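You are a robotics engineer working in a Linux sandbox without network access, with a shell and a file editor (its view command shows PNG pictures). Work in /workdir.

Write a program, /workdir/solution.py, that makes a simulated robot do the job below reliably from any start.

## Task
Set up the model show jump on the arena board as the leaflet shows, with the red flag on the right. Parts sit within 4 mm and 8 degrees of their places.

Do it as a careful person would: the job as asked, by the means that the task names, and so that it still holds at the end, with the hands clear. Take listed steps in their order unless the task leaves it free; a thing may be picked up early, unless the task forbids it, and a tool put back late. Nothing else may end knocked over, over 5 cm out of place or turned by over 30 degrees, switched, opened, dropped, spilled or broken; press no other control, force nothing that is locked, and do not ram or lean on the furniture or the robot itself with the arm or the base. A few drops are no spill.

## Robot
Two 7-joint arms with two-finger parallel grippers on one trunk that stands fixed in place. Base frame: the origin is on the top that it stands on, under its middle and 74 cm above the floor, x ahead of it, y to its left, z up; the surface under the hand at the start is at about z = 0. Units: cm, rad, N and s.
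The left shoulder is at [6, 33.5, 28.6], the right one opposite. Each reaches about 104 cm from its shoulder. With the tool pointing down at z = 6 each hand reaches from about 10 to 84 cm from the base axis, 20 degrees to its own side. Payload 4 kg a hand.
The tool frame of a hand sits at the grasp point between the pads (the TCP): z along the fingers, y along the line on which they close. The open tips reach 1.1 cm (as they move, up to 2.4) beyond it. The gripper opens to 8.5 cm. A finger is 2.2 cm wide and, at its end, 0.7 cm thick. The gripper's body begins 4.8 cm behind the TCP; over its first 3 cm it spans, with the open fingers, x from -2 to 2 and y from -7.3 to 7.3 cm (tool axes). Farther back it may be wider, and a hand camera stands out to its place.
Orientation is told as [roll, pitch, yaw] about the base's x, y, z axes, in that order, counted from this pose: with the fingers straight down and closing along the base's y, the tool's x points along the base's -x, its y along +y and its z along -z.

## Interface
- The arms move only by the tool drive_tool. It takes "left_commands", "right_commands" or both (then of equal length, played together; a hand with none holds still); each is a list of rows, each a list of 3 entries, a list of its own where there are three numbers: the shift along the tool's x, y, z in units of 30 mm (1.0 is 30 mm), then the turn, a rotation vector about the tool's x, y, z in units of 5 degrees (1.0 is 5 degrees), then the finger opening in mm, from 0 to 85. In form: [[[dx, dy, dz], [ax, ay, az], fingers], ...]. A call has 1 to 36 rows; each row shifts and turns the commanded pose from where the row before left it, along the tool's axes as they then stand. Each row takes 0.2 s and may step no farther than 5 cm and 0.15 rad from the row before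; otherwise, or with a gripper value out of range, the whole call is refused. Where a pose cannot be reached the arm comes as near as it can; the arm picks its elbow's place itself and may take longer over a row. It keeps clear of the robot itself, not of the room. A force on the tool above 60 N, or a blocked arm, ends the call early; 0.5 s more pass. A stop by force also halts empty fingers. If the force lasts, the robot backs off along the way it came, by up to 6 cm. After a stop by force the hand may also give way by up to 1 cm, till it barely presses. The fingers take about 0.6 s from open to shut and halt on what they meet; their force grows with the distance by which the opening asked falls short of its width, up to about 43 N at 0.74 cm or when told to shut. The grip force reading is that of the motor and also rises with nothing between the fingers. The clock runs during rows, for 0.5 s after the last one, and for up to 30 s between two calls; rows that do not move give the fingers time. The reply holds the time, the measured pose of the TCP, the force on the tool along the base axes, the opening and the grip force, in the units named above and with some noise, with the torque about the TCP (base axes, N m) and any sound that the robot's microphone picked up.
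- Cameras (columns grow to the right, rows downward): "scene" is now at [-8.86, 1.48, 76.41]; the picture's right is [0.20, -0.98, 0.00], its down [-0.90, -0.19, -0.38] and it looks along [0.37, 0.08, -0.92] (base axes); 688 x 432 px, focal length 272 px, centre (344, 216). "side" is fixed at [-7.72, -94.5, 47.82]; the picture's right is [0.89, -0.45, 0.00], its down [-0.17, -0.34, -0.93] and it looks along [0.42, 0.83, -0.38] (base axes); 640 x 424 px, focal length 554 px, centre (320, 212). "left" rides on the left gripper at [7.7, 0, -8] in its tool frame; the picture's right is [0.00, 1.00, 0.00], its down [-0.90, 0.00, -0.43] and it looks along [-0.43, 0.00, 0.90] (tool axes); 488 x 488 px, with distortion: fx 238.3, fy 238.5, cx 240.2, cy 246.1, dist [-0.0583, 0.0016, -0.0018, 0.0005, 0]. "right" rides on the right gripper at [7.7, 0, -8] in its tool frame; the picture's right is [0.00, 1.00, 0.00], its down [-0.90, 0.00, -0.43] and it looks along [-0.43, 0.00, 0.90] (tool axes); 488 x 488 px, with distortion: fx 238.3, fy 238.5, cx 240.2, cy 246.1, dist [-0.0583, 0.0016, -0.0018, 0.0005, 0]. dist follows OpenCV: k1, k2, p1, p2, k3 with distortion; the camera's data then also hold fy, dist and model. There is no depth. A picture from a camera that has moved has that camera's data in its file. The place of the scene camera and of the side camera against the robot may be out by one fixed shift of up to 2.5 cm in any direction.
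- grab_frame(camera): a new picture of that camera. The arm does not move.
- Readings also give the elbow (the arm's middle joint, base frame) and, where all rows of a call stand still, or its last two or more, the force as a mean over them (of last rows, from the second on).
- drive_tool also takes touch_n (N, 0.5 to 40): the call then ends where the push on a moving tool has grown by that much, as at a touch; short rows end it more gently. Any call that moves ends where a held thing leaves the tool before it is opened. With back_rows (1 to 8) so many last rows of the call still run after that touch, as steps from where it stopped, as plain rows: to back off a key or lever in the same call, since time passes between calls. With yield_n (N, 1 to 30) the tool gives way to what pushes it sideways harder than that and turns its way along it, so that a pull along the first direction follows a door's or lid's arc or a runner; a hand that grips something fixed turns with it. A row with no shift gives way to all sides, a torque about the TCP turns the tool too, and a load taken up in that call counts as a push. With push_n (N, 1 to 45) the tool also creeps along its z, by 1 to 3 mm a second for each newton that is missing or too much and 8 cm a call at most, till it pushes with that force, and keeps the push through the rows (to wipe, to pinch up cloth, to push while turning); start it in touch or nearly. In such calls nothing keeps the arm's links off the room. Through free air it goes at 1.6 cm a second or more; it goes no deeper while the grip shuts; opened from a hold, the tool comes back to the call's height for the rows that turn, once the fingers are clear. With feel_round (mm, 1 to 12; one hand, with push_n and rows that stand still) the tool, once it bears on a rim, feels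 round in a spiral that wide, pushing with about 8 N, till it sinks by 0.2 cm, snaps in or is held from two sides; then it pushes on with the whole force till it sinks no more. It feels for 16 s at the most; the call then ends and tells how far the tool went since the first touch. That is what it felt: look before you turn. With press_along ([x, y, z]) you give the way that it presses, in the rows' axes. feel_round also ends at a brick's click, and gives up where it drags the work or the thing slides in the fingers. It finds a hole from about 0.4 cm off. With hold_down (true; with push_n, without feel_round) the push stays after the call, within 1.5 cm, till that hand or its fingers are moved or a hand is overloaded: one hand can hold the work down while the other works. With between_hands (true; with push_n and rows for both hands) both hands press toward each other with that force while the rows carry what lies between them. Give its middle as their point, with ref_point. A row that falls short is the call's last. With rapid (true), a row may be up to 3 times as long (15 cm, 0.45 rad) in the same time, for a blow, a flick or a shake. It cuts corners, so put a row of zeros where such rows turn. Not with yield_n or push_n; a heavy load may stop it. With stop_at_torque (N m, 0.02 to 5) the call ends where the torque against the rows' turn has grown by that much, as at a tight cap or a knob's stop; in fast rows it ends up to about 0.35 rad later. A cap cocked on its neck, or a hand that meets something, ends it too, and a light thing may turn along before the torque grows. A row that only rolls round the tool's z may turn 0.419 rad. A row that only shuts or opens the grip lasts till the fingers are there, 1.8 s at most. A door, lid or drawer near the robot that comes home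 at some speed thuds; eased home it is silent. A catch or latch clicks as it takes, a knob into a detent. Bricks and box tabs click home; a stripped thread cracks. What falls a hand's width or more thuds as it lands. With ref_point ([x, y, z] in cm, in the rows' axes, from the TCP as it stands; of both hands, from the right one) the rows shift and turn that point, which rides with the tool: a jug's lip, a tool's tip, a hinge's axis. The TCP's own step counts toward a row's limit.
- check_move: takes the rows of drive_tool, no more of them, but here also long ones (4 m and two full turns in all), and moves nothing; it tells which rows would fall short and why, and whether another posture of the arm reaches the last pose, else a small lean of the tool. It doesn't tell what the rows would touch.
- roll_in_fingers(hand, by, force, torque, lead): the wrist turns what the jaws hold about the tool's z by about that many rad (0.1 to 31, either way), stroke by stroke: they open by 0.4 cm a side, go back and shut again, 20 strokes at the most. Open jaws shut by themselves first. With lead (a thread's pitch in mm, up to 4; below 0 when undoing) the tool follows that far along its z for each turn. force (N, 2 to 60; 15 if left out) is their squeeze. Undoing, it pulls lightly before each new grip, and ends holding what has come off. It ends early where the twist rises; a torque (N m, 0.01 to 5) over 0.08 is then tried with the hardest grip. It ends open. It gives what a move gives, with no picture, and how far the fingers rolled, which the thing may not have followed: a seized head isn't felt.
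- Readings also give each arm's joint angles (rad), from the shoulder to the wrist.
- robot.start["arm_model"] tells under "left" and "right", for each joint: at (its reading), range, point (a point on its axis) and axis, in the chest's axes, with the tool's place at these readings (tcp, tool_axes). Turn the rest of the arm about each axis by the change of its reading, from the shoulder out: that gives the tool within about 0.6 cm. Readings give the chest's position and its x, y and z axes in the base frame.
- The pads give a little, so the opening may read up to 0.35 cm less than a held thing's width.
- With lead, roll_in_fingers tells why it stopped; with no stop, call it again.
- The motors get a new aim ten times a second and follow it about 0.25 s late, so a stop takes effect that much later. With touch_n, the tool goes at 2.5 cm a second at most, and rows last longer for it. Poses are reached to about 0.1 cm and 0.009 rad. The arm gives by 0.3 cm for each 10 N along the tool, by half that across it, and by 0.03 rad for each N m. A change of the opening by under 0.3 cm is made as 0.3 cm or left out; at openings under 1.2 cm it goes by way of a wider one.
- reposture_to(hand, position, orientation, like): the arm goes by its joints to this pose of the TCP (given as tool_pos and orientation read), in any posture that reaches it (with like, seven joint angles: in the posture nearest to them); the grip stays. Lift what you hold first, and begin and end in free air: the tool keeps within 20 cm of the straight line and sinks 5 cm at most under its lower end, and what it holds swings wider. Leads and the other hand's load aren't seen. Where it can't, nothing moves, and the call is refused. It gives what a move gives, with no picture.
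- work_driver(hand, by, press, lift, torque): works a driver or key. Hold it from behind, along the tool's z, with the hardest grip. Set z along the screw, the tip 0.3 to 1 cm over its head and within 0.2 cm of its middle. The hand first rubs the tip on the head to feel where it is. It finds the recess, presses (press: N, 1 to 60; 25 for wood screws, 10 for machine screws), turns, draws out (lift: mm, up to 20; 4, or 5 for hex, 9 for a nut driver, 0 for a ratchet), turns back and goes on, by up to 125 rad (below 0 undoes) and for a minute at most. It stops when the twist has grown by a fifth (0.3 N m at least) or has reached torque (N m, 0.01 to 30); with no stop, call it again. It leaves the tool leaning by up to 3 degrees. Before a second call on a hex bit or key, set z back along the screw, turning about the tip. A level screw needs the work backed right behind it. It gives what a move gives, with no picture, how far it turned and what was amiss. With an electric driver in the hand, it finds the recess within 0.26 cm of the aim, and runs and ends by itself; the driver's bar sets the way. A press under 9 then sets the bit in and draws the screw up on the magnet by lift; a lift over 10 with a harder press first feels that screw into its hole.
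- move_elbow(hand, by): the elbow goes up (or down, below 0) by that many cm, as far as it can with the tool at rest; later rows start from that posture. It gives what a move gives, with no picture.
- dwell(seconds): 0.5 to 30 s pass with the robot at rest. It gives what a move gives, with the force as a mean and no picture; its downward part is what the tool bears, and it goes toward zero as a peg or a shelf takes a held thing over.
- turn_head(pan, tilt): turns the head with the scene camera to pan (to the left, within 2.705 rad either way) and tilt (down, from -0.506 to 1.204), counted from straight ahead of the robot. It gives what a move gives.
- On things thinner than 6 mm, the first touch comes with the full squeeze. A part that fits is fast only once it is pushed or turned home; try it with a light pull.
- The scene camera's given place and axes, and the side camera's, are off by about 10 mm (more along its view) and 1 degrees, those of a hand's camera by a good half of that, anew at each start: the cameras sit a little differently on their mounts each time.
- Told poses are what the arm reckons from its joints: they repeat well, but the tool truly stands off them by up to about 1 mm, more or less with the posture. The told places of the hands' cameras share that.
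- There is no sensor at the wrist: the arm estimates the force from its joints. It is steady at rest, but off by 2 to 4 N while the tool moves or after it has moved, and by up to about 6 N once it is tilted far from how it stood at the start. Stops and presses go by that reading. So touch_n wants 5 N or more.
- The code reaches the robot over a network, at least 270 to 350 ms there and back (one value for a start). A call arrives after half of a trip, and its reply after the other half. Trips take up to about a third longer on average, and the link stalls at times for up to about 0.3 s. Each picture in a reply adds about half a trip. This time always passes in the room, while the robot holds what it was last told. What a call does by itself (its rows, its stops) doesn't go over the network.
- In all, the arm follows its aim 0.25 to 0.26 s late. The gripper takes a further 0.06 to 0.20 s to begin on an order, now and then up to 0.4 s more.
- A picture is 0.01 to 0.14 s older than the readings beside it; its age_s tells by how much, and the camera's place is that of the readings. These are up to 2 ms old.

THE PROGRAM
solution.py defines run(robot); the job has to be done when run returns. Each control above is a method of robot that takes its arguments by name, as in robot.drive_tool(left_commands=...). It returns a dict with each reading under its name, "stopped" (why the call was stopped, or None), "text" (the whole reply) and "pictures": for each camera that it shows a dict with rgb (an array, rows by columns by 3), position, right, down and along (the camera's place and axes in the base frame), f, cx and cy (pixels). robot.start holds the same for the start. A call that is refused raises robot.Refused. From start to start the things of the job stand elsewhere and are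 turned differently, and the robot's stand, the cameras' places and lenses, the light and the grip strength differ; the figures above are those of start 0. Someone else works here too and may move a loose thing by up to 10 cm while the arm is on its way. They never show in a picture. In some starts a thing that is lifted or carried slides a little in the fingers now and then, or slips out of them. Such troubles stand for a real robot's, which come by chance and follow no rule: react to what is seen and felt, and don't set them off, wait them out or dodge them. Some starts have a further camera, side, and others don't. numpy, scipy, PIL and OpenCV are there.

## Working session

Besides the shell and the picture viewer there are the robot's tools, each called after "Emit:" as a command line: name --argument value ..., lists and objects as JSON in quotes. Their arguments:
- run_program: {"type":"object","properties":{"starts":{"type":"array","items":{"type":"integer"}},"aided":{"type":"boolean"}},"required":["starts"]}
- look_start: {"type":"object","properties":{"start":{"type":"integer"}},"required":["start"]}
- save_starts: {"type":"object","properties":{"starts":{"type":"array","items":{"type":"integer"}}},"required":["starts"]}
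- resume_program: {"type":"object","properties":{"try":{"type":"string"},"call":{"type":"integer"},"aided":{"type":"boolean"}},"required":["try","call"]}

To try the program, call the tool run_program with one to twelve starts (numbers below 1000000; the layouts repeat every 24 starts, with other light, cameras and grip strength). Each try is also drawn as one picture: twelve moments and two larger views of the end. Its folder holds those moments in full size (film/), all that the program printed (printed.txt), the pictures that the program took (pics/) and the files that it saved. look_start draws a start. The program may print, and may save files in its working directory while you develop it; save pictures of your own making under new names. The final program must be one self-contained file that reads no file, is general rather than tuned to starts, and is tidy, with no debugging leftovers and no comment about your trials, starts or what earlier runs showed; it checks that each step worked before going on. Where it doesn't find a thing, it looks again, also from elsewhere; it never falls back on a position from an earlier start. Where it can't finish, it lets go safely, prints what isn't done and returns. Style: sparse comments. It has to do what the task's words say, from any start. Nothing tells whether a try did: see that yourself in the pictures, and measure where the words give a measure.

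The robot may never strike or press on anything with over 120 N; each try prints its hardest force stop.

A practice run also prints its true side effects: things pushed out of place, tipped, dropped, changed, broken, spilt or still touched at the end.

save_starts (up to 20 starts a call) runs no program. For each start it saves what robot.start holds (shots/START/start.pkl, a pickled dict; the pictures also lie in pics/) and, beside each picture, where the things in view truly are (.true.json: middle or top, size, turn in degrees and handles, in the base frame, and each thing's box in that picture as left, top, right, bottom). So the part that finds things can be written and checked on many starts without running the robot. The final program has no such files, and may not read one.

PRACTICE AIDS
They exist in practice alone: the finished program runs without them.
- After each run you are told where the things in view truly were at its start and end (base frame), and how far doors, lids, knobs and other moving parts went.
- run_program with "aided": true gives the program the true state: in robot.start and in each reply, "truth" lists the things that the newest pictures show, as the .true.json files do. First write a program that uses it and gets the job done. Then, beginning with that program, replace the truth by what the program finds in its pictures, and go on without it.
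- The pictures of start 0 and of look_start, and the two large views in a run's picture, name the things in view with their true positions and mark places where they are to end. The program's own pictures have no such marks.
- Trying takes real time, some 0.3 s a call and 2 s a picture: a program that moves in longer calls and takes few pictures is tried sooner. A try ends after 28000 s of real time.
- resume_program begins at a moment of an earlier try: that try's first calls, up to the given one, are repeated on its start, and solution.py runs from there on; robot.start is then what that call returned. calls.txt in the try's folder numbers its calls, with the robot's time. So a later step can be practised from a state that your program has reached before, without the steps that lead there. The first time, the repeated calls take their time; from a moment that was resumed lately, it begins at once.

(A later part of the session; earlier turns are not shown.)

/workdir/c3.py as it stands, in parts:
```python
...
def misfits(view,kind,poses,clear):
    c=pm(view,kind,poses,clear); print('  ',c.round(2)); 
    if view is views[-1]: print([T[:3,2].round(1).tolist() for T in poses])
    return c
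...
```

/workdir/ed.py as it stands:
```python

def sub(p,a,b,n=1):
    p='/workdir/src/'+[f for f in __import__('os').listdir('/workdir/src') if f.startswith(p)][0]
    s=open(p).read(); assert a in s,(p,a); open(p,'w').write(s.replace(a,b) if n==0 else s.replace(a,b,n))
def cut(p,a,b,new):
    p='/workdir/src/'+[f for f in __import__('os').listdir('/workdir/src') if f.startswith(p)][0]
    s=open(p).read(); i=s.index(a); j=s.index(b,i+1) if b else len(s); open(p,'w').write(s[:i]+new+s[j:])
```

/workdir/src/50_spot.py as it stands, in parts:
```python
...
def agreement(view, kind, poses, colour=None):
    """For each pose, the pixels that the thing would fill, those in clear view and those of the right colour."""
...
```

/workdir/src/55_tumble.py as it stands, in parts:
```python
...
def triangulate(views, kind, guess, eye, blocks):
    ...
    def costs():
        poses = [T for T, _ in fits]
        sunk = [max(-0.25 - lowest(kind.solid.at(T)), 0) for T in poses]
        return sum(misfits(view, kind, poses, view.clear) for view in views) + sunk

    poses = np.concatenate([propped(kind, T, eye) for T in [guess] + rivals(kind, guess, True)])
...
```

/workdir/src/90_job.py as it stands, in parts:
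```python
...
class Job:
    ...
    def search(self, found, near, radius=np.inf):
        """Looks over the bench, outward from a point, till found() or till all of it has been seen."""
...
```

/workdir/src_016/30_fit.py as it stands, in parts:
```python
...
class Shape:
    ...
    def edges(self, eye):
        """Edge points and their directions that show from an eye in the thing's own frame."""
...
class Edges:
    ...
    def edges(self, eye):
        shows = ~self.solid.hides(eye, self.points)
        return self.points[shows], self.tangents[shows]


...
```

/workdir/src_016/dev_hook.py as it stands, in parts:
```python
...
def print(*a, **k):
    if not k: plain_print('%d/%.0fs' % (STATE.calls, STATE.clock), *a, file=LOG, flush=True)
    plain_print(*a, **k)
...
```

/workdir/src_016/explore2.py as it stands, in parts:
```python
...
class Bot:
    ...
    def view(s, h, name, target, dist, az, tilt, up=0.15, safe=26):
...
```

```bash
cd /workdir && export OMP_NUM_THREADS=1 && cat /tmp/a1.txt /tmp/a2.txt > /tmp/mid.txt && cp src/55_tumble.py /tmp/55_mid.py && python - <<'E'
from ed import *
sub('55',"""        return sum(misfits(view, kind, poses, view.clear) for view in views) + sunk
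""","""        _, clear, right = sum(np.array(agreement(view, kind, np.array(poses))) for view in views)
        match = 0.3 * np.array([edges.sum() for _, edges in fits]) + 0.5 * len(views) * right / np.maximum(clear, 1)
        return sum(misfits(view, kind, poses, view.clear) for view in views) + sunk - match
""")
E
(python c4.py runs/019_* runs/020_* > /tmp/a1.txt 2>&1 &) ; python c4.py runs/022_* runs/023_* > /tmp/a2.txt 2>&1; sleep 30; pgrep -f c4.py; cat /tmp/a1.txt /tmp/a2.txt > /tmp/new.txt; grep -c "^ok" /tmp/mid.txt /tmp/new.txt;  grep -v "^ok" /tmp/new.txt | cut -c1-170
python - <<'E'
import re,numpy as np,collections
def rd(f):
    d={}
    for l in open(f):
        w=l.split(); z=re.search(r'z \[([^\]]*)\]',l).group(1); x=re.search(r'x \[([^\]]*)\]',l).group(1)
        d[w[1],w[2]]=(re.search(r'\d ([a-z ]+) \[',l).group(1),np.array(z.split(),float),float(w[-1]),l,np.array(x.split(),float))
    return d
a,b=rd('/tmp/mid.txt'),rd('/tmp/new.txt'); L=collections.defaultdict(list)
for k in a:
    if k in b:
        L[a[k][0]].append((a[k][2],b[k][2]))
        if a[k][1]@b[k][1]<0.8 or a[k][0]=='cup' and a[k][4]@b[k][4]<0.8: print('DIFF',a[k][3][:150].strip(),'\n    ',b[k][3][:150].strip())
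for k,v in L.items(): print(k,len(v),np.percentile(v,[0,25,50],axis=0).T.round(2).tolist())
E
```

```text
/tmp/mid.txt:115
/tmp/new.txt:117
BAD 020_start3 273 wall [ 37.8 -13.4   9.2] tilt 90 x [-0. -0. -1.] z [ 0.9 -0.5  0. ] ([38.0, -14.1, 9.0], 90) e 0.36 lead 0.35
BAD 020_start3 310 wall [ 37.  -14.6   9.5] tilt 97 x [0.1 0.1 1. ] z [ 0.9  0.5 -0.1] ([38.0, -14.1, 9.0], 90) e 0.34 lead 0.38
BAD 022_start6 157 white flag [ 52.8 -27.2   1.3] tilt 71 x [1.  0.3 0. ] z [-0.3  0.9  0.3] ([53.0, -27.7, 1.1], 90) e 0.46 lead 0.50Traceback (most recent call last):
  File "<stdin>", line 8, in <module>
  File "<stdin>", line 5, in rd
AttributeError: 'NoneType' object has no attribute 'group'
```

```bash
cd /workdir && ls && wc -l src/* && cat build.sh && cat src/10_geom* src/20_arm*
```

```text
__pycache__
build.sh
c1.py
c2.py
c3.py
c4.py
devlib.py
dims.py
e1.py
e2.py
ed.py
fake.py
fdrop.py
fk.sh
fwhy.py
h1.py
h10.py
h11.py
h12.py
h13.py
h14.py
h15.py
h2.py
h3.py
h4.py
h5.py
h6.py
h7.py
h8.py
h9.py
m1.py
m2.py
m3.py
mounts16.pkl
pics
r1.py
r2.py
r3.py
reg.py
runs
samples.pkl
shots
sm.py
snaplib.py
solution.py
src
src_010
src_011
src_012
src_013
src_014
src_015
src_016
start0
startmounts.pkl
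t1.py
t10.py
t11.py
t12.py
t13.py
t14.py
t2.py
t3.py
t4.py
t5.py
t6.py
t7.py
t8.py
t9.py
t_follow.py
t_kin.py
t_lay.py
t_spot.py
tools_list.py
truthlib.py
v
v24.py
v6.py
v8.py
v8b.py
   191 src/10_geom.py
   121 src/20_arm.py
   218 src/30_fit.py
   157 src/40_kinds.py
   352 src/50_spot.py
    75 src/55_tumble.py
   189 src/60_motion.py
   144 src/70_plan.py
   290 src/80_world.py
   624 src/90_job.py
    22 src/dev_drop.py
    79 src/dev_hook.py
    52 src/explore2.py
    62 src/explore_base.py
    33 src/x_small.py
     1 src/x_survey.py
  2610 total
#!/bin/sh
# build.sh [dev]
cd /workdir; cat src/[0-9]*.py > solution.py
[ "$1" = dev ] && cat src/dev_hook.py >> solution.py
[ -n "$2" ] && cat "$2" >> solution.py
python -m py_compile solution.py && wc -l solution.py
"""Builds the model show jump on the arena board, in the leaflet's order. Units: cm, rad, N."""
import itertools
from contextlib import suppress
from functools import cache, partial
from types import SimpleNamespace

import cv2
import numpy as np
from scipy.optimize import least_squares
from scipy.spatial.transform import Rotation

X, Y, Z = np.eye(3)
DOWN = np.diag([-1.0, 1.0, -1.0])
HANDS = ('left', 'right')
rad = np.radians


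class Trouble(Exception):
    """A step didn't work; the caller may look again and retry."""


class Blocked(Trouble):
    """An arm has no clear way to a pose."""


class Halt(Exception):
    """Going on would do no good."""


class Unfound(Halt):
    """A part is nowhere to be seen."""


def first(options):
    return next(filter(None, options), None)


# ---------------------------------------------------------------- geometry

def pose(p=(0, 0, 0), R=np.eye(3)):
    T = np.eye(4)
    T[:3, :3], T[:3, 3] = R, p
    return T


def spin(vector):
    return Rotation.from_rotvec(vector).as_matrix()


def flat(x, y, z=0.0, yaw=0.0):
    return pose((x, y, z), spin(Z * yaw))


def inv(T):
    return pose(-T[:3, :3].T @ T[:3, 3], T[:3, :3].T)


def shifted(T, by):
    return pose(T[:3, 3] + by, T[:3, :3])


def place(T, points):
    return np.asarray(points, float) @ T[:3, :3].T + T[:3, 3]


def rotvec(R):
    return Rotation.from_matrix(R).as_rotvec()


def angle(A, B):
    return np.linalg.norm(rotvec(A[:3, :3].T @ B[:3, :3]))


def apart(A, B):
    return np.linalg.norm(A[:3, 3] - B[:3, 3])


def heading(T):
    return np.arctan2(T[1, 0], T[0, 0])


def unit(v):
    return v / np.maximum(np.linalg.norm(v, axis=-1, keepdims=True), 1e-12)


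def between(A, B, t):
    turn = rotvec(A[:3, :3].T @ B[:3, :3])
    return pose(A[:3, 3] + t * (B[:3, 3] - A[:3, 3]), A[:3, :3] @ spin(turn * t))


CORNERS = np.array(list(itertools.product((-1.0, 1.0), repeat=3)))


class Solid:
    """A union of boxes, each with a centre, axes and half sizes."""

    def __init__(self, c, R, h):
        self.c, self.R, self.h = c, R, h

    def __add__(self, other):
        return join([self, other])

    def at(self, T):
        return Solid(place(T, self.c), T[:3, :3] @ self.R, self.h)

    def grown(self, by):
        return Solid(self.c, self.R, self.h + by)

    def first(self):
        return Solid(self.c[:1], self.R[:1], self.h[:1])

    def corners(self):
        return self.c[:, None] + np.einsum('kij,knj->kni', self.R, CORNERS * self.h[:, None])

    def local(self, points):
        return np.einsum('nki,kij->nkj', points[:, None] - self.c, self.R)

    def holds(self, points):
        return (np.abs(self.local(points)) <= self.h).all(2).any(1)

    def distance(self, points):
        return np.linalg.norm(np.maximum(np.abs(self.local(points)) - self.h, 0), axis=2).min(1)

    def crossings(self, eye, points):
        """For the line from the eye to each point: the shares of it at which it enters each slab and leaves each box."""
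        start = self.local(eye[None])
        way = self.local(points) - start
        way[np.abs(way) < 1e-9] = 1e-9
        a, b = (-self.h - start) / way, (self.h - start) / way
        return np.minimum(a, b), np.maximum(a, b).min(2)

    def hides(self, eye, points, slack=0.04):
        """Whether the sight line from the eye to each point passes through a box."""
        enter, leave = self.crossings(eye, points)
        depth = np.minimum(leave, 1) - np.maximum(enter.max(2), 0)
        return (depth * np.linalg.norm(points - eye, axis=1)[:, None] > slack).any(1)

    def cast(self, eye, ways):
        """For rays from the eye: whether each hits, where, and the normal there."""
        enter, leave = self.crossings(eye, eye + ways)
        depth = np.where(enter.max(2) < leave, enter.max(2), 1e6)
        rays, nearest = np.arange(len(ways)), depth.argmin(1)
        depth = depth[rays, nearest]
        return depth < 1e6, eye + depth[:, None] * ways, self.R[nearest, :, enter[rays, nearest].argmax(1)]

    def gap(self, other, far=6.0):
        """A lower bound on the distance to another solid; below 0 where they overlap."""
        d = other.c - self.c[:, None]
        reach = np.linalg.norm(self.h, axis=1)[:, None] + np.linalg.norm(other.h, axis=1)
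        i, j = np.nonzero(np.linalg.norm(d, axis=2) < reach + far)
        if not len(i):
            return far
        A, B = self.R[i].transpose(0, 2, 1), other.R[j].transpose(0, 2, 1)
        axes = np.concatenate([A, B, np.cross(A[:, :, None], B[:, None]).reshape(-1, 9, 3)], 1)
        axes = unit(axes)
        gaps = (np.abs(axes @ d[i, j][..., None]) - np.abs(axes @ self.R[i]) @ self.h[i][..., None]
                - np.abs(axes @ other.R[j]) @ other.h[j][..., None])[..., 0]
        gaps[np.linalg.norm(axes, axis=2) < 0.5] = -np.inf
        return min(far, gaps.max(1).min())


def join(solids):
    return Solid(*(np.concatenate([getattr(s, key) for s in solids]) for key in 'cRh'))


def lowest(solid):
    return solid.corners()[..., 2].min()


def box(x, y, z):
    """A box from its spans; a single number is a width about 0."""
    spans = np.array([(-s / 2, s / 2) if np.isscalar(s) else sorted(s) for s in (x, y, z)], float)
    return Solid(spans.mean(1)[None], np.eye(3)[None], np.ptp(spans, axis=1)[None] / 2)


def beam(a, b, width, depth=None, side=X):
    a, b = np.asarray(a, float), np.asarray(b, float)
    z = unit(b - a)
    y = np.cross(z, side)
    y = unit(y if np.linalg.norm(y) > 1e-3 else np.cross(z, Y))
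    return box(width, depth or width, np.linalg.norm(b - a)).at(
        pose((a + b) / 2, np.column_stack([np.cross(y, z), y, z])))


def drum(radius, z, x=0.0, y=0.0):
    return join([box(2 * radius, 0.83 * radius, z).at(flat(x, y, 0, k * np.pi / 4)) for k in range(4)])


def rod(a, b, radius):
    along = beam(a, b, 1)
    return drum(radius, 2 * along.h[0, 2] + 1.6 * radius).at(pose(along.c[0], along.R[0]))


# ---------------------------------------------------------------- the robot's shape and reach

def tip_reach(opening):
    """How far the finger tips stand beyond the TCP at an opening."""
    return np.sqrt(5.715 ** 2 - (opening / 2 - 0.59) ** 2) - 3.30


def finger_solid(opening):
    tip, inner, boxes = tip_reach(opening), opening / 2, []
    for s in (1, -1):
        boxes += [box(2.2, (s * inner, s * (inner + 0.7)), (tip - 3.75, tip)),
                  box(2.0, (s * (inner + 0.6), s * (inner + 1.35)), (tip - 4.2, tip - 0.4)),
                  box(2.9, (s * (inner + 0.05), s * (inner + 3.0)), (tip - 5.6, tip - 3.9)),
                  beam((0, s * (inner + 2.5), tip - 4.5),
                       (0, s * (5.5 + 0.13 * opening), -6.8 - 0.2 * opening), 3.2, 1.6),
                  beam((0, s * (inner + 0.7), tip - 5.2), (0, s * 1.3, -8.6), 3.9, 1.3)]
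    return join(boxes)


PALM = box(4.0, 5.0, (-6.5, -4.8)) + box(4.2, 11.0, (-9.6, -6.3))
HAND_BODY = join([PALM, drum(3.8, (-22.0, -8.8)), box((-5.7, -3.0), 3.4, (-11.9, -8.1)),
                  box((3.5, 6.8), 1.8, (-12.7, -10.0)), box((6.3, 10.0), 3.0, (-11.7, -7.9)),
                  box((3.0, 8.3), 9.6, (-16.8, -14.3))])
TRUNK = join([drum(5.1, (0, 5.5)), drum(3.8, (5.5, 9.5)), box((-7, 7.6), 5.2, (9.0, 11.7)),
              drum(3.8, (9.0, 13.0), x=-8.0), beam((0, 0, 11), (-16.2, 0, 78), 3.4, 4.4)])
LINK_RADII = np.array([5.2, 5.0, 4.1])
CAMERA_AT, CAMERA_ALONG = np.array([7.7, 0, -8]), np.array([-0.433, 0, 0.901])


def hand_solid(opening):
    return finger_solid(opening) + HAND_BODY


def turns(axis, angles):
    return Rotation.from_rotvec(np.outer(angles, axis)).as_matrix()


class Kinematics:
    """One arm's joints, from the model that the robot gives."""

    def __init__(self, model, chest):
        self.at, self.range = np.array(model['at']), np.array(model['range'])
        self.points = place(chest, model['point'])
        self.axes = unit(np.array(model['axis']) @ chest[:3, :3].T)
        axes = Rotation.from_matrix(np.array(model['tool_axes']).T).as_matrix()
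        self.tool = chest @ pose(model['tcp'], axes)
        tool, points, axes = (a[0] for a in self.chain(np.zeros((1, 7))))
        self.signs = np.sign(axes[np.arange(7), [2, 1, 2, 1, 2, 1, 2]])
        self.shoulder = np.append(points[0, :2], points[1, 2])
        self.lengths = np.diff(np.append(points[[1, 3, 5], 2], tool[2, 3]))
        self.upright = tool[:3, :3]
        self.base = drum(4.9, (0, 34.0), *self.shoulder[:2])

    def chain(self, q):
        """Tool poses, joint points and joint axes for rows of joint angles."""
        R, p = np.tile(np.eye(3), (len(q), 1, 1)), np.zeros((len(q), 3))
        points, axes = [], []
        for i in range(7):
            points.append(R @ self.points[i] + p)
            axes.append(R @ self.axes[i])
            R = R @ turns(self.axes[i], q[:, i] - self.at[i])
            p = points[i] - R @ self.points[i]
        T = np.tile(np.eye(4), (len(q), 1, 1))
        T[:, :3, :3], T[:, :3, 3] = R @ self.tool[:3, :3], R @ self.tool[:3, 3] + p
        return T, np.stack(points, 1), np.stack(axes, 1)

    def solve(self, T, swing):
        """Elbow-up joint angles for tool poses, the third joint at swing; and the room to the limits."""
        T = np.reshape(T, (-1, 4, 4))
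        swing = np.broadcast_to(swing, len(T)) * self.signs[2]
        upper, fore, hand = self.lengths
        w = T[:, :3, 3] - hand * T[:, :3, 2] - self.shoulder
        bend = np.arccos(np.clip(((w * w).sum(1) - upper ** 2 - fore ** 2) / (2 * upper * fore), -0.95, 0.999))
        vx, vy = fore * np.sin(bend) * np.cos(swing), fore * np.sin(bend) * np.sin(swing)
        out = np.sqrt(np.maximum(w[:, 0] ** 2 + w[:, 1] ** 2 - vy ** 2, 1.0))
        pitch = np.arctan2(out, w[:, 2]) - np.arctan2(vx, upper + fore * np.cos(bend))
        yaw = np.arctan2(w[:, 1], w[:, 0]) - np.arctan2(vy, out)
        R = turns(Z, yaw) @ turns(Y, pitch) @ turns(Z, swing) @ turns(Y, bend)
        W = R.transpose(0, 2, 1) @ T[:, :3, :3] @ self.upright.T
        q = self.signs * np.column_stack([yaw, pitch, swing, bend, np.arctan2(W[:, 1, 2], W[:, 0, 2]),
                                          np.arccos(np.clip(W[:, 2, 2], -1, 1)),
                                          np.arctan2(W[:, 2, 1], -W[:, 2, 0])])
        for _ in range(6):
            q, miss = self.approach(q, T, [0, 1, 3, 4, 5, 6])
        q = (q + np.pi) % (2 * np.pi) - np.pi
        return q, np.where(miss < 0.1, self.room(q), -1.0)

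    def approach(self, q, T, free):
        """One step of the free joints toward the poses, by the least motion; and the miss before it."""
        now, points, axes = self.chain(q)
        miss = np.hstack([T[:, :3, 3] - now[:, :3, 3], 30 * rotvec(T[:, :3, :3] @ now[:, :3, :3].transpose(0, 2, 1))])
        J = np.concatenate([np.cross(axes, now[:, None, :3, 3] - points), 30 * axes], 2)[:, free]
        step = np.zeros_like(q)
        step[:, free] = np.linalg.solve(J @ J.transpose(0, 2, 1) + 0.1 * np.eye(len(free)), J @ miss[..., None])[..., 0]
        return q + np.clip(step, -0.3, 0.3), np.linalg.norm(miss, axis=1)

    def follow(self, q, poses):
        """The joint angles with which the arm tracks a row of poses."""
        rows = [q[None]]
        for T in poses:
            q = rows[-1]
            for _ in range(3):
                q, _ = self.approach(q, T[None], list(range(7)))
            rows.append(q)
        return np.vstack(rows)[1:]

    def room(self, q):
        room = np.minimum(q - self.range[:, 0], self.range[:, 1] - q)
        room[:, 3] = np.minimum(2.5 * (self.range[3, 1] - q[:, 3]), q[:, 3] - 0.25)
        return room.min(1)

    def bones(self, q):
        """For rows of joint angles: the shoulder, the elbow, the wrist and the hand's flange."""
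        tool, points, _ = self.chain(q)
        return np.concatenate([points[:, [1, 3, 5]], (tool[:, :3, 3] - 21 * tool[:, :3, 2])[:, None]], 1)

    def links(self, q):
        ends = self.bones(q[None])[0]
        return join([rod(a, b, radius) for a, b, radius in zip(ends, ends[1:], LINK_RADII)])
```

```bash
cd /workdir && cat src/30_fit.py src/40_kinds.py
```

```text
# ---------------------------------------------------------------- pictures and edge fitting

def nudge(x):
    return pose(x[:3], spin(x[3:6]))


class View:
    """A picture with its camera: told is the pose as given, T the pose as calibrated."""

    def __init__(self, picture, mount=np.eye(4)):
        axes = np.column_stack([picture[key] for key in ('right', 'down', 'along')])
        self.told = pose(picture['position'], Rotation.from_matrix(axes).as_matrix())
        self.T = self.told @ mount
        self.f = np.array([picture['f'], picture.get('fy', picture['f'])], float)
        self.centre = np.array([picture['cx'], picture['cy']], float)
        self.dist = np.array(picture.get('dist', np.zeros(5)), float)
        self.rgb = np.ascontiguousarray(picture['rgb'][..., :3], dtype=np.float32)
        self.size = np.array(self.rgb.shape[1::-1])
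        self.tone = cv2.GaussianBlur(self.rgb, (0, 0), 0.6)
        self.robot = None

    @property
    def eye(self):
        return self.T[:3, 3]

    def pixels(self, p):
        """Pixels of points given in the camera's frame."""
        k1, k2, p1, p2, k3 = self.dist
        depth = np.maximum(p[..., 2], 0.1 * np.hypot(p[..., 0], p[..., 1]) + 1e-3)
        x, y = p[..., 0] / depth, p[..., 1] / depth
        r = np.minimum(x * x + y * y, 3.0)
        scale = 1 + r * (k1 + r * (k2 + r * k3))
        return np.stack([x * scale + 2 * p1 * x * y + p2 * (r + 2 * x * x),
                         y * scale + p1 * (r + 2 * y * y) + 2 * p2 * x * y], -1) * self.f + self.centre

    def project(self, points):
        return self.pixels(place(inv(self.T), points))

    def inside(self, uv, border=2):
        return ((uv > border) & (uv < self.size - 1 - border)).all(-1)

    def rays(self, uv):
        K = np.array([[self.f[0], 0, self.centre[0]], [0, self.f[1], self.centre[1]], [0, 0, 1]])
        xy = cv2.undistortPoints(np.reshape(uv, (-1, 1, 2)).astype(float), K, self.dist)[:, 0]
        return np.column_stack([xy, np.ones(len(xy))]) @ self.T[:3, :3].T

    def on_level(self, uv, z):
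        """Where the sight lines of pixels meet the level z."""
        way = self.rays(uv)
        return self.eye + way * (z - self.eye[2]) / np.minimum(way[:, 2:], -1e-3)

    def sample(self, image, uv):
        uv = np.asarray(uv, np.float32)
        grid = uv.reshape(len(uv), -1, 2)
        out = cv2.remap(image, grid[..., 0], grid[..., 1], cv2.INTER_LINEAR, borderMode=cv2.BORDER_REPLICATE)
        return out.reshape(uv.shape[:-1] + image.shape[2:])

    def contrast(self):
        """The tone's slope at each pixel, as the entries xx, xy and yy of a tensor whose trace nears 1 on edges."""
        dx, dy = (cv2.Sobel(self.tone, cv2.CV_32F, *order) / 8 for order in ((1, 0), (0, 1)))
        J = np.dstack([(a * b).sum(2) for a, b in ((dx, dx), (dx, dy), (dy, dy))])
        return J / (J[..., :1] + J[..., 2:] + 0.3 * (self.tone.mean(2, keepdims=True) + 15))


def outline(x, y, z):
    """The four sides of a level rectangle."""
    c = box(x, y, (z, z)).corners()[0, [0, 2, 6, 4]]
    return np.stack([c, np.roll(c, -1, 0)], 1)


def box_lines(solid):
    pairs = [(i, i + k) for i in range(8) for k in (1, 2, 4) if not i & k]
    return solid.corners()[:, pairs].reshape(-1, 2, 3)


class Shape:
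    """What a thing looks like: its solid, points on its creases and paint lines, and round rods."""

    def __init__(self, solid, step, creased=None, lines=(), rods=()):
        self.solid, self.step, self.rods = solid, step, rods
        p, t = self.spread(box_lines(solid if creased is None else creased))
        side = unit(np.cross(t, np.where(np.abs(t[:, 2:]) > 0.9, X, Z)))
        other = np.cross(t, side)
        filled = sum(solid.holds(p + 0.02 * (a * side + b * other)).astype(int)
                     for a in (1, -1) for b in (1, -1))
        p, t = p[filled % 2 == 1], t[filled % 2 == 1]
        if len(lines):
            p, t = (np.vstack(both) for both in zip((p, t), self.spread(np.array(lines, float))))
        self.points, self.tangents = p, t

    def spread(self, lines):
        p, t = [np.zeros((0, 3))], [np.zeros((0, 3))]
        for a, b in lines:
            length = np.linalg.norm(b - a)
            n = max(1, int(length / self.step))
            p.append(a + np.outer((np.arange(n) + 1) / (n + 1), b - a))
            t.append(np.tile((b - a) / length, (n, 1)))
        return np.vstack(p), np.vstack(t)

    def edges(self, eye):
        """Edge points and their directions that show from an eye in the thing's own frame."""
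        lines = []
        for a, b, radius in self.rods:
            a, b = np.array(a, float), np.array(b, float)
            side = radius * unit(np.cross(b - a, eye - a))
            lines += [(a + side, b + side), (a - side, b - side)]
        p, t = self.spread(lines)
        p, t = np.vstack([self.points, p]), np.vstack([self.tangents, t])
        shows = ~self.solid.hides(eye, p)
        return p[shows], t[shows]


class Edges:
    """Points on edges with their directions, on a solid that may hide them."""

    def __init__(self, solid, points, tangents):
        self.solid, self.points, self.tangents = solid, points, tangents

    def edges(self, eye):
        shows = ~self.solid.hides(eye, self.points)
        return self.points[shows], self.tangents[shows]


def thinned(shares):
    """An even choice of entries, each with its share."""
    return np.arange(len(shares)) * 0.618 % 1 < shares


def shown_edges(view, shape, M, blocks):
    """Edge points of a shape at M in the camera's frame, with their pixels and normals."""
    p, t = shape.edges(inv(M)[:3, 3])
    seen = place(M, p)
    uv = view.pixels(seen)
    along = view.pixels(place(M, p + 0.05 * t)) - uv
    keep = view.inside(uv, 4) & (seen[:, 2] > 2)
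    keep &= np.linalg.norm(along, axis=1) * seen[:, 2] > 0.01 * view.f[0]
    if blocks is not None and keep.any():
        keep[keep] = ~blocks.hides(np.zeros(3), seen[keep])
    return p[keep], uv[keep], unit(along[keep])[:, ::-1] * [1, -1]


def edges_across(view, uv, normal, reach):
    """How far along each pixel's normal the picture's edge lies, within about reach pixels, and its strength."""
    if not len(uv):
        return np.zeros(0), np.zeros(0)
    along = normal[:, ::-1] * [1, -1]
    steps = np.arange(-2 * np.ceil(reach) - 4, 2 * np.ceil(reach) + 5) / 2
    line = uv[:, None] + steps[:, None] * normal[:, None]
    profile = sum(view.sample(view.tone, line + k * along[:, None]) for k in (-1.2, 0, 1.2)) / 3
    slope = np.linalg.norm(profile[:, 2:] - profile[:, :-2], axis=2)
    slope *= 10 / np.sqrt(profile.mean((1, 2)) + 15)[:, None]
    before, here, after, steps = slope[:, :-2], slope[:, 1:-1], slope[:, 2:], steps[2:-2]
    merit = np.sqrt(here) * ((here >= before) & (here > after)) * np.exp(-(steps / reach) ** 2)
    rows, best = np.arange(len(uv)), merit.argmax(1)
    a, b, c = before[rows, best], here[rows, best], after[rows, best]
    off = steps[best] + np.clip(0.25 * (a - c) / np.minimum(a - 2 * b + c, -1e-6), -0.5, 0.5)
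    return off, np.where(merit[rows, best] > 0, b, 0)


def match_edges(view, shape, M, blocks, reach):
    """The picture's edge across each of a shape's edge points; weak or crowded ones weigh less."""
    p, uv, normal = shown_edges(view, shape, M, blocks)
    off, strength = edges_across(view, uv, normal, reach)
    weight = np.clip((strength - 4) / 14, 0, 1)
    if reach < 3:
        d = uv[None] - uv[:, None]
        across, along = (np.abs((d * way[:, None]).sum(2)) for way in (normal, normal[:, ::-1] * [1, -1]))
        crowd = (along < 4) & (across > 0.3) & (across < 2.8) & (np.abs(normal @ normal.T) > 0.9)
        weight = weight * np.where(crowd.any(1) & isinstance(shape, Shape), 0.15, 1)
    return SimpleNamespace(p=p, uv=uv + off[:, None] * normal, normal=normal, weight=weight, off=off, strength=strength)


def sweep(view, shape, T, blocks, pivot, shifts, axis, most):
    """T after the shift and the turn, in a pivot's frame, that lay most of a shape's edges on the picture's."""
    points, _, normal = shown_edges(view, shape, inv(view.T) @ T, blocks.at(inv(view.T)))
    if not len(points):
        return T
    points, contrast = place(inv(pivot) @ T, points), view.contrast()
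    products = np.column_stack([normal[:, 0] ** 2, 2 * normal.prod(1), normal[:, 1] ** 2])
    step = 0.12 / max(np.linalg.norm(np.cross(points, axis), axis=1).max(), 3)
    options = []
    for turn in step * np.arange(-int(most / step), int(most / step) + 1):
        uv = view.pixels(place(inv(view.T) @ pivot, shifts[:, None] + points @ spin(axis * turn).T).astype('f'))
        far = np.linalg.norm(shifts, axis=1) + 5 * abs(turn)
        merits = (view.sample(contrast, uv) * products).sum(2).mean(1) - 0.03 * far - 0.04 * np.minimum(far / 0.3, 1)
        options.append((merits.max(), pose(shifts[merits.argmax()], spin(axis * turn))))
    return pivot @ max(options, key=lambda option: option[0])[1] @ inv(pivot) @ T


def fit_edges(sights, poses, sigma, reaches):
    """Fits parameters x, with spread sigma about 0, so that the shapes' edges meet the pictures'.

    Each sight is (view, shape, blocking solid or None); poses(x) gives each one's pose in its camera.
    """
    sigma = np.asarray(sigma, float)
    sights = [(v, s, None if b is None else b.at(inv(v.T))) for v, s, b in sights]
    x, H = np.zeros(len(sigma)), np.eye(len(sigma))
    for reach in reaches:
        found = [match_edges(v, s, M, b, reach) for (v, s, b), M in zip(sights, poses(x * sigma))]
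        weight = np.concatenate([m.weight for m in found])

        def miss(x):
            return np.concatenate([((v.pixels(place(M, m.p)) - m.uv) * m.normal).sum(1)
                                   for (v, _, _), M, m in zip(sights, poses(x * sigma), found)])

        r = miss(x)
        J = np.column_stack([(miss(x + 1e-4 * e) - r) / 1e-4 for e in np.eye(len(x))])
        step = np.zeros(len(x))
        for _ in range(5):
            w = weight / (1 + ((r + J @ step) / (0.3 * reach)) ** 2) ** 2 / max(1, reach / 2)
            H = J.T @ (w[:, None] * J) + np.eye(len(x))
            step = -np.linalg.solve(H, J.T @ (w * r) + x)
        x += step
    hits = [(np.abs(m.off) < 0.9) * np.clip((m.strength - 4) / 6, 0, 1) for m in found]
    return SimpleNamespace(x=x * sigma, spread=np.sqrt(np.diag(np.linalg.inv(H))) * sigma, found=found,
                           count=[len(h) for h in hits], score=[h.sum() / max(len(h), 8) for h in hits])


# ---------------------------------------------------------------- the things of the job

BOARD_TOP, SOCKET_FLOOR, RECESS_FLOOR, RACK_FLOOR, CRADLE_FLOOR = 1.8, 0.6, 1.3, 0.5, 1.2
SOCKET_X, SOCKET_Y, PLANTER_X, PLANTER_Y = 13.5, {'short': 0.0, 'tall': 6.2}, 5.0, -5.5
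SHOULDER, POST_TOP = {'short': 7.5, 'tall': 10.5}, {'short': 12.2, 'tall': 16.2}
POLE_ON_CUP, FLAG_DEPTH = 0.9, 1.4
COLOURS = ('red', 'green', 'blue', 'white', 'black', 'board', 'bench', 'wood', 'other')
QUARTERS = [flat(0, 0, 0, k * np.pi / 2) for k in range(4)]
UPRIGHT, OVERTURNED = [np.eye(3)], [spin(X * np.pi)]
ON_PENNANT = [spin(Y * rad(68))]
ON_FACE, ON_END = ([spin(axis * s * np.pi / 2) for s in (1, -1)] for axis in (X, Y))


def grip(at, across, width, depth, cost=0.0):
    """Pads on both sides of a point; the tips pass it by depth."""
    return SimpleNamespace(at=np.array(at, float), across=across, width=width, depth=depth, cost=cost)


class Kind:
    """A sort of thing. Marks are coloured patches to spot it by; alike are the turns that leave it the same."""

    def __init__(self, name, shape, coats, step, marks=(), rests=UPRIGHT, grips=(), alike=QUARTERS[:1],
                 levels=(), bulk=None, hollows=()):
        self.name, self.shape, self.coats, self.marks, self.hollows = name, shape, coats, marks, hollows
        self.rests, self.grips, self.alike, self.levels = rests, grips, alike, list(levels)
        self.solid = shape.solid if bulk is None else bulk
        self.corners = self.solid.corners().reshape(-1, 3)
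        self.middle = (self.corners.min(0) + self.corners.max(0)) / 2
        self.foot = self.corners[self.corners[:, 2] < self.corners[:, 2].min() + 0.01]
        self.radius = np.linalg.norm(self.corners - self.middle, axis=1).max()
        self.long = np.ptp(self.corners, axis=0).argmax()
        self.paint(coats[0][1], step)

    def paint(self, body, step):
        """Points on the first coat's surface with their outward areas and colours; later coats cover earlier."""
        points, areas = [], []
        for c, R, h in zip(body.c, body.R, body.h):
            counts = np.ceil(2 * h / step).astype(int)
            for axis, side in itertools.product(range(3), (1, -1)):
                spans = [[side] if k == axis else (2 * np.arange(n) + 1) / n - 1 for k, n in enumerate(counts)]
                face = np.array(list(itertools.product(*spans))) * h @ R.T + c
                points.append(face)
                areas.append(np.tile(side * R[:, axis] * 4 * h.prod() / h[axis] / len(face), (len(face), 1)))
        points, areas = np.vstack(points), np.vstack(areas)
        bare = ~body.holds(points + 0.02 * unit(areas))
        if len(self.rests) == 1 and not self.grips:
            bare &= unit(areas)[:, 2] > 0.3
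        self.points, self.areas = points[bare].astype('f'), areas[bare].astype('f')
        self.colours = self.colour_of(self.points)

    def colour_of(self, points):
        colours = np.full(len(points), COLOURS.index(self.coats[0][0]))
        for colour, solid in self.coats[1:]:
            colours[solid.grown(0.01).holds(points)] = COLOURS.index(colour)
        return colours

    def nearest_rest(self, T):
        return max((R @ S[:3, :3] for R in self.rests for S in self.alike), key=lambda R: R[2] @ T[2, :3])

    def resting(self, R, level):
        """Its pose when turned by R and lying on a level, with its middle over the origin."""
        return pose(np.append(-(R @ self.middle)[:2], level - (self.corners @ R[2]).min()), R)


def make_board():
    sockets = [(s * SOCKET_X, y, 0) for s in (1, -1) for y in SOCKET_Y.values()]
    lines = [outline(33, 18, BOARD_TOP), outline(18.16, 2.36, BOARD_TOP)]
    lines += [outline(2.09, 2.09, BOARD_TOP) + at for at in sockets]
    lines += [outline(6.16, 2.36, BOARD_TOP) + (s * PLANTER_X, PLANTER_Y, 0) for s in (1, -1)]
    solid = box(33, 18, (0, BOARD_TOP))
    return Kind('board', Shape(solid, 0.45, box(1, 1, (0.5, 1)), np.vstack(lines)),
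                [('bench', box(39, 24, (0, BOARD_TOP))), ('board', solid)], 3.0)


def make_leaflet():
    upright = pose(R=spin(X * rad(60)))
    sheet = box(42.3, (0, 30.3), (-0.3, 0)).at(upright)
    shape = Shape(sheet, 1.0, box(1, 1, 0.1).at(pose(sheet.c[0], sheet.R[0])), place(upright, outline(42.3, (0, 30.3), 0)))
    return Kind('leaflet', shape, [('white', sheet)], 10.0, bulk=sheet + box(42.3, (0, 17), (0, 0.5)))


def make_wall():
    solid = box(18, 2.2, (0, 5))
    grips = [grip((x, 0, 3.4), Y, 2.2, 0.9, 0.12 * abs(x)) for x in (0, 3, -3, 6, -6)]
    grips += [grip((x, 0, 2.5), Z, 5.0, 0.8, 1 + 0.1 * abs(x)) for x in (0, 4, -4, 7, -7)]
    shape = Shape(solid, 0.4, lines=outline(18, 2.2, 4.8))
    return Kind('wall', shape, [('red', solid), ('white', box(19, 3, (4.7, 6)))], 0.75,
                [('white', (0, 0, 5)), ('red', (0, 0, 2.5))], UPRIGHT + ON_FACE[:1] + ON_END[:1] + OVERTURNED,
                grips, QUARTERS[::2])


def make_planter():
    solid = box(6.04, 2.22, (0, 2.1))
    grips = [grip((0, 0, 1.3), X, 6.0, 0.5)] + [grip((x, 0, 1.3), Y, 2.2, 0.5, 0.3 + 0.5 * abs(x)) for x in (0, 2, -2)]
    return Kind('planter', Shape(solid, 0.25), [('green', solid), ('other', box(5.6, 1.8, (1.9, 3.1)))], 0.6,
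                [('green', (0, 0, 1.3))], UPRIGHT + ON_FACE[:1] + ON_END[:1] + OVERTURNED,
                grips, QUARTERS[::2], bulk=solid + box(5.6, 1.8, (2, 3.1)))


def make_standard(size, colour):
    shoulder, top = SHOULDER[size], POST_TOP[size]
    solid = box(2, 2, (0, shoulder - 0.03)) + box(1.4, 1.4, (shoulder - 0.5, top - 0.2))
    panel = np.array([(1, -0.55, 2.35), (1, 0.55, 2.35), (1, 0.55, shoulder - 1.03), (1, -0.55, shoulder - 1.03)])
    lines = np.vstack([place(T, np.stack([panel, np.roll(panel, -1, 0)], 1)) for T in QUARTERS])
    panels = join([box(2.1, 1.1, (2.35, shoulder - 1)).at(T) for T in QUARTERS[:2]])
    shown = box(2, 2, (1.2, shoulder)) + box(1.4, 1.4, (shoulder - 0.5, top - 0.1))
    grips = [grip((0, 0, top - 1.9), axis, 1.4, 1.1) for axis in (X, Y)]
    grips += [grip((0, 0, z), axis, 2.0, 0.7, cost) for axis in (X, Y) for z, cost in ((shoulder - 1.6, 1.0), (1.5, 2.5))]
    return Kind(size + ' standard', Shape(solid, 0.25, lines=lines), [('white', shown), (colour, panels)], 0.66,
                [(colour, (0, 0, shoulder / 2 + 0.7))], UPRIGHT + ON_FACE[:1], grips, QUARTERS, [RACK_FLOOR],
                bulk=solid + box(1.2, 1.2, (top - 1, top)))


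def make_cup():
    sleeve = [box((0.775, 1.09), 2.18, (0, 1.6)).at(T) for T in QUARTERS]
    cradle = [box((1, 3.2), (s * 0.7, s * 0.93), (0, 1.35)) for s in (1, -1)] + [box((1, 3.2), 1.86, (0, 0.3))]
    bulk = box(2.18, 2.18, (0, 1.6)) + box((1, 3.2), 1.86, (0, 1.35))
    return Kind('cup', Shape(join(sleeve + cradle), 0.2), [('black', bulk)], 0.45, [('black', (1.0, 0, 0.8))],
                UPRIGHT + ON_FACE + ON_END + OVERTURNED,
                [grip((1.055, 0, 0.8), X, 4.29, 0.55), grip((0, 0, 0.8), Y, 2.18, 0.55, 0.2), grip((0, 0, 0.8), Z, 1.6, 0.55, 2)],
                bulk=bulk, hollows=[box(1.7, 1.7, (0.02, 1.58)), box((1, 3.18), 1.5, (0.2, 1.33))])


def make_pole(colour):
    core = box(24.5, 0.84, 0.84)
    rings = [[(x, 0.6 * np.cos(a), 0.6 * np.sin(a)), (x, 0.6 * np.cos(a + 0.4), 0.6 * np.sin(a + 0.4))]
             for x in np.arange(8) * 3.5 - 12.25 for a in np.arange(0, 6.2, 0.4)]
    stripes = join([box(3.5, 2, 2).at(flat(x, 0)) for x in (-7, 0, 7)])
    round_ = drum(0.56, 24.5).at(pose(R=ON_END[0]))
    shape = Shape(round_, 0.4, box(1, 0.1, 0.1), rings, [((-12.25, 0, 0), (12.25, 0, 0), 0.6)])
    grips = [grip((x, 0, 0), Y, 1.2, 0.75, 0.3 * abs(x)) for x in (0, 2.5, -2.5, 5, -5, 8, -8, 11.3, -11.3)]
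    return Kind(colour + ' pole', shape, [(colour, core), ('white', stripes)], 0.7,
                [(colour, (3.5, 0, 0)), (colour, (10.5, 0, 0))], UPRIGHT, grips, QUARTERS[::2], [CRADLE_FLOOR],
                bulk=box(24.5, 1.2, 1.2))


def make_flag(colour):
    cap = box(2.08, 2.08, (0, 1.69))
    hems = np.array([[(0.2, 0, 5.98), (3.0, 0, 4.88)], [(0.2, 0, 3.85), (3.0, 0, 4.88)]])
    cloth = [box((0, x), 0.18, (3.78 + 0.37 * x, 6.06 - 0.39 * x)) for x in (0.6, 1.2, 1.8, 2.4)]
    cloth += [beam(*(hem - inward * Z), 0.26, 0.19) for hem, inward in zip(hems, (0.14, -0.14))]
    solid = join([cap, box(0.28, 0.28, (1, 6))] + cloth)
    shape = Shape(solid, 0.2, cap, np.vstack([hems + 0.1 * Y, hems - 0.1 * Y]), [((0, 0, 1.7), (0, 0, 3.8), 0.19)])
    bulk = join([cap, box(0.4, 0.4, (1, 6)), box((0, 1.5), 0.2, (3.7, 6)), box((1.5, 3), 0.2, (4.3, 5.5))])
    return Kind(colour + ' flag', shape, [(colour, solid)], 0.55, [(colour, (0.2, 0, 1.8))], UPRIGHT + ON_FACE + ON_END[1:] + ON_PENNANT,
                [grip((0, 0, 0.9), Y, 2.09, 0.6), grip((0, 0, 0.9), X, 2.09, 0.6, 0.5)], bulk=bulk)


BOARD, LEAFLET = make_board(), make_leaflet()
WALL, PLANTER, CUP = make_wall(), make_planter(), make_cup()
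STANDARD = {'short': make_standard('short', 'red'), 'tall': make_standard('tall', 'blue')}
POLE = {'short': make_pole('red'), 'tall': make_pole('blue')}
FLAG = {1: make_flag('red'), -1: make_flag('white')}
KIT = {WALL: 1, PLANTER: 2, STANDARD['short']: 2, STANDARD['tall']: 2, CUP: 4,
       POLE['short']: 1, POLE['tall']: 1, FLAG[1]: 1, FLAG[-1]: 1}
```

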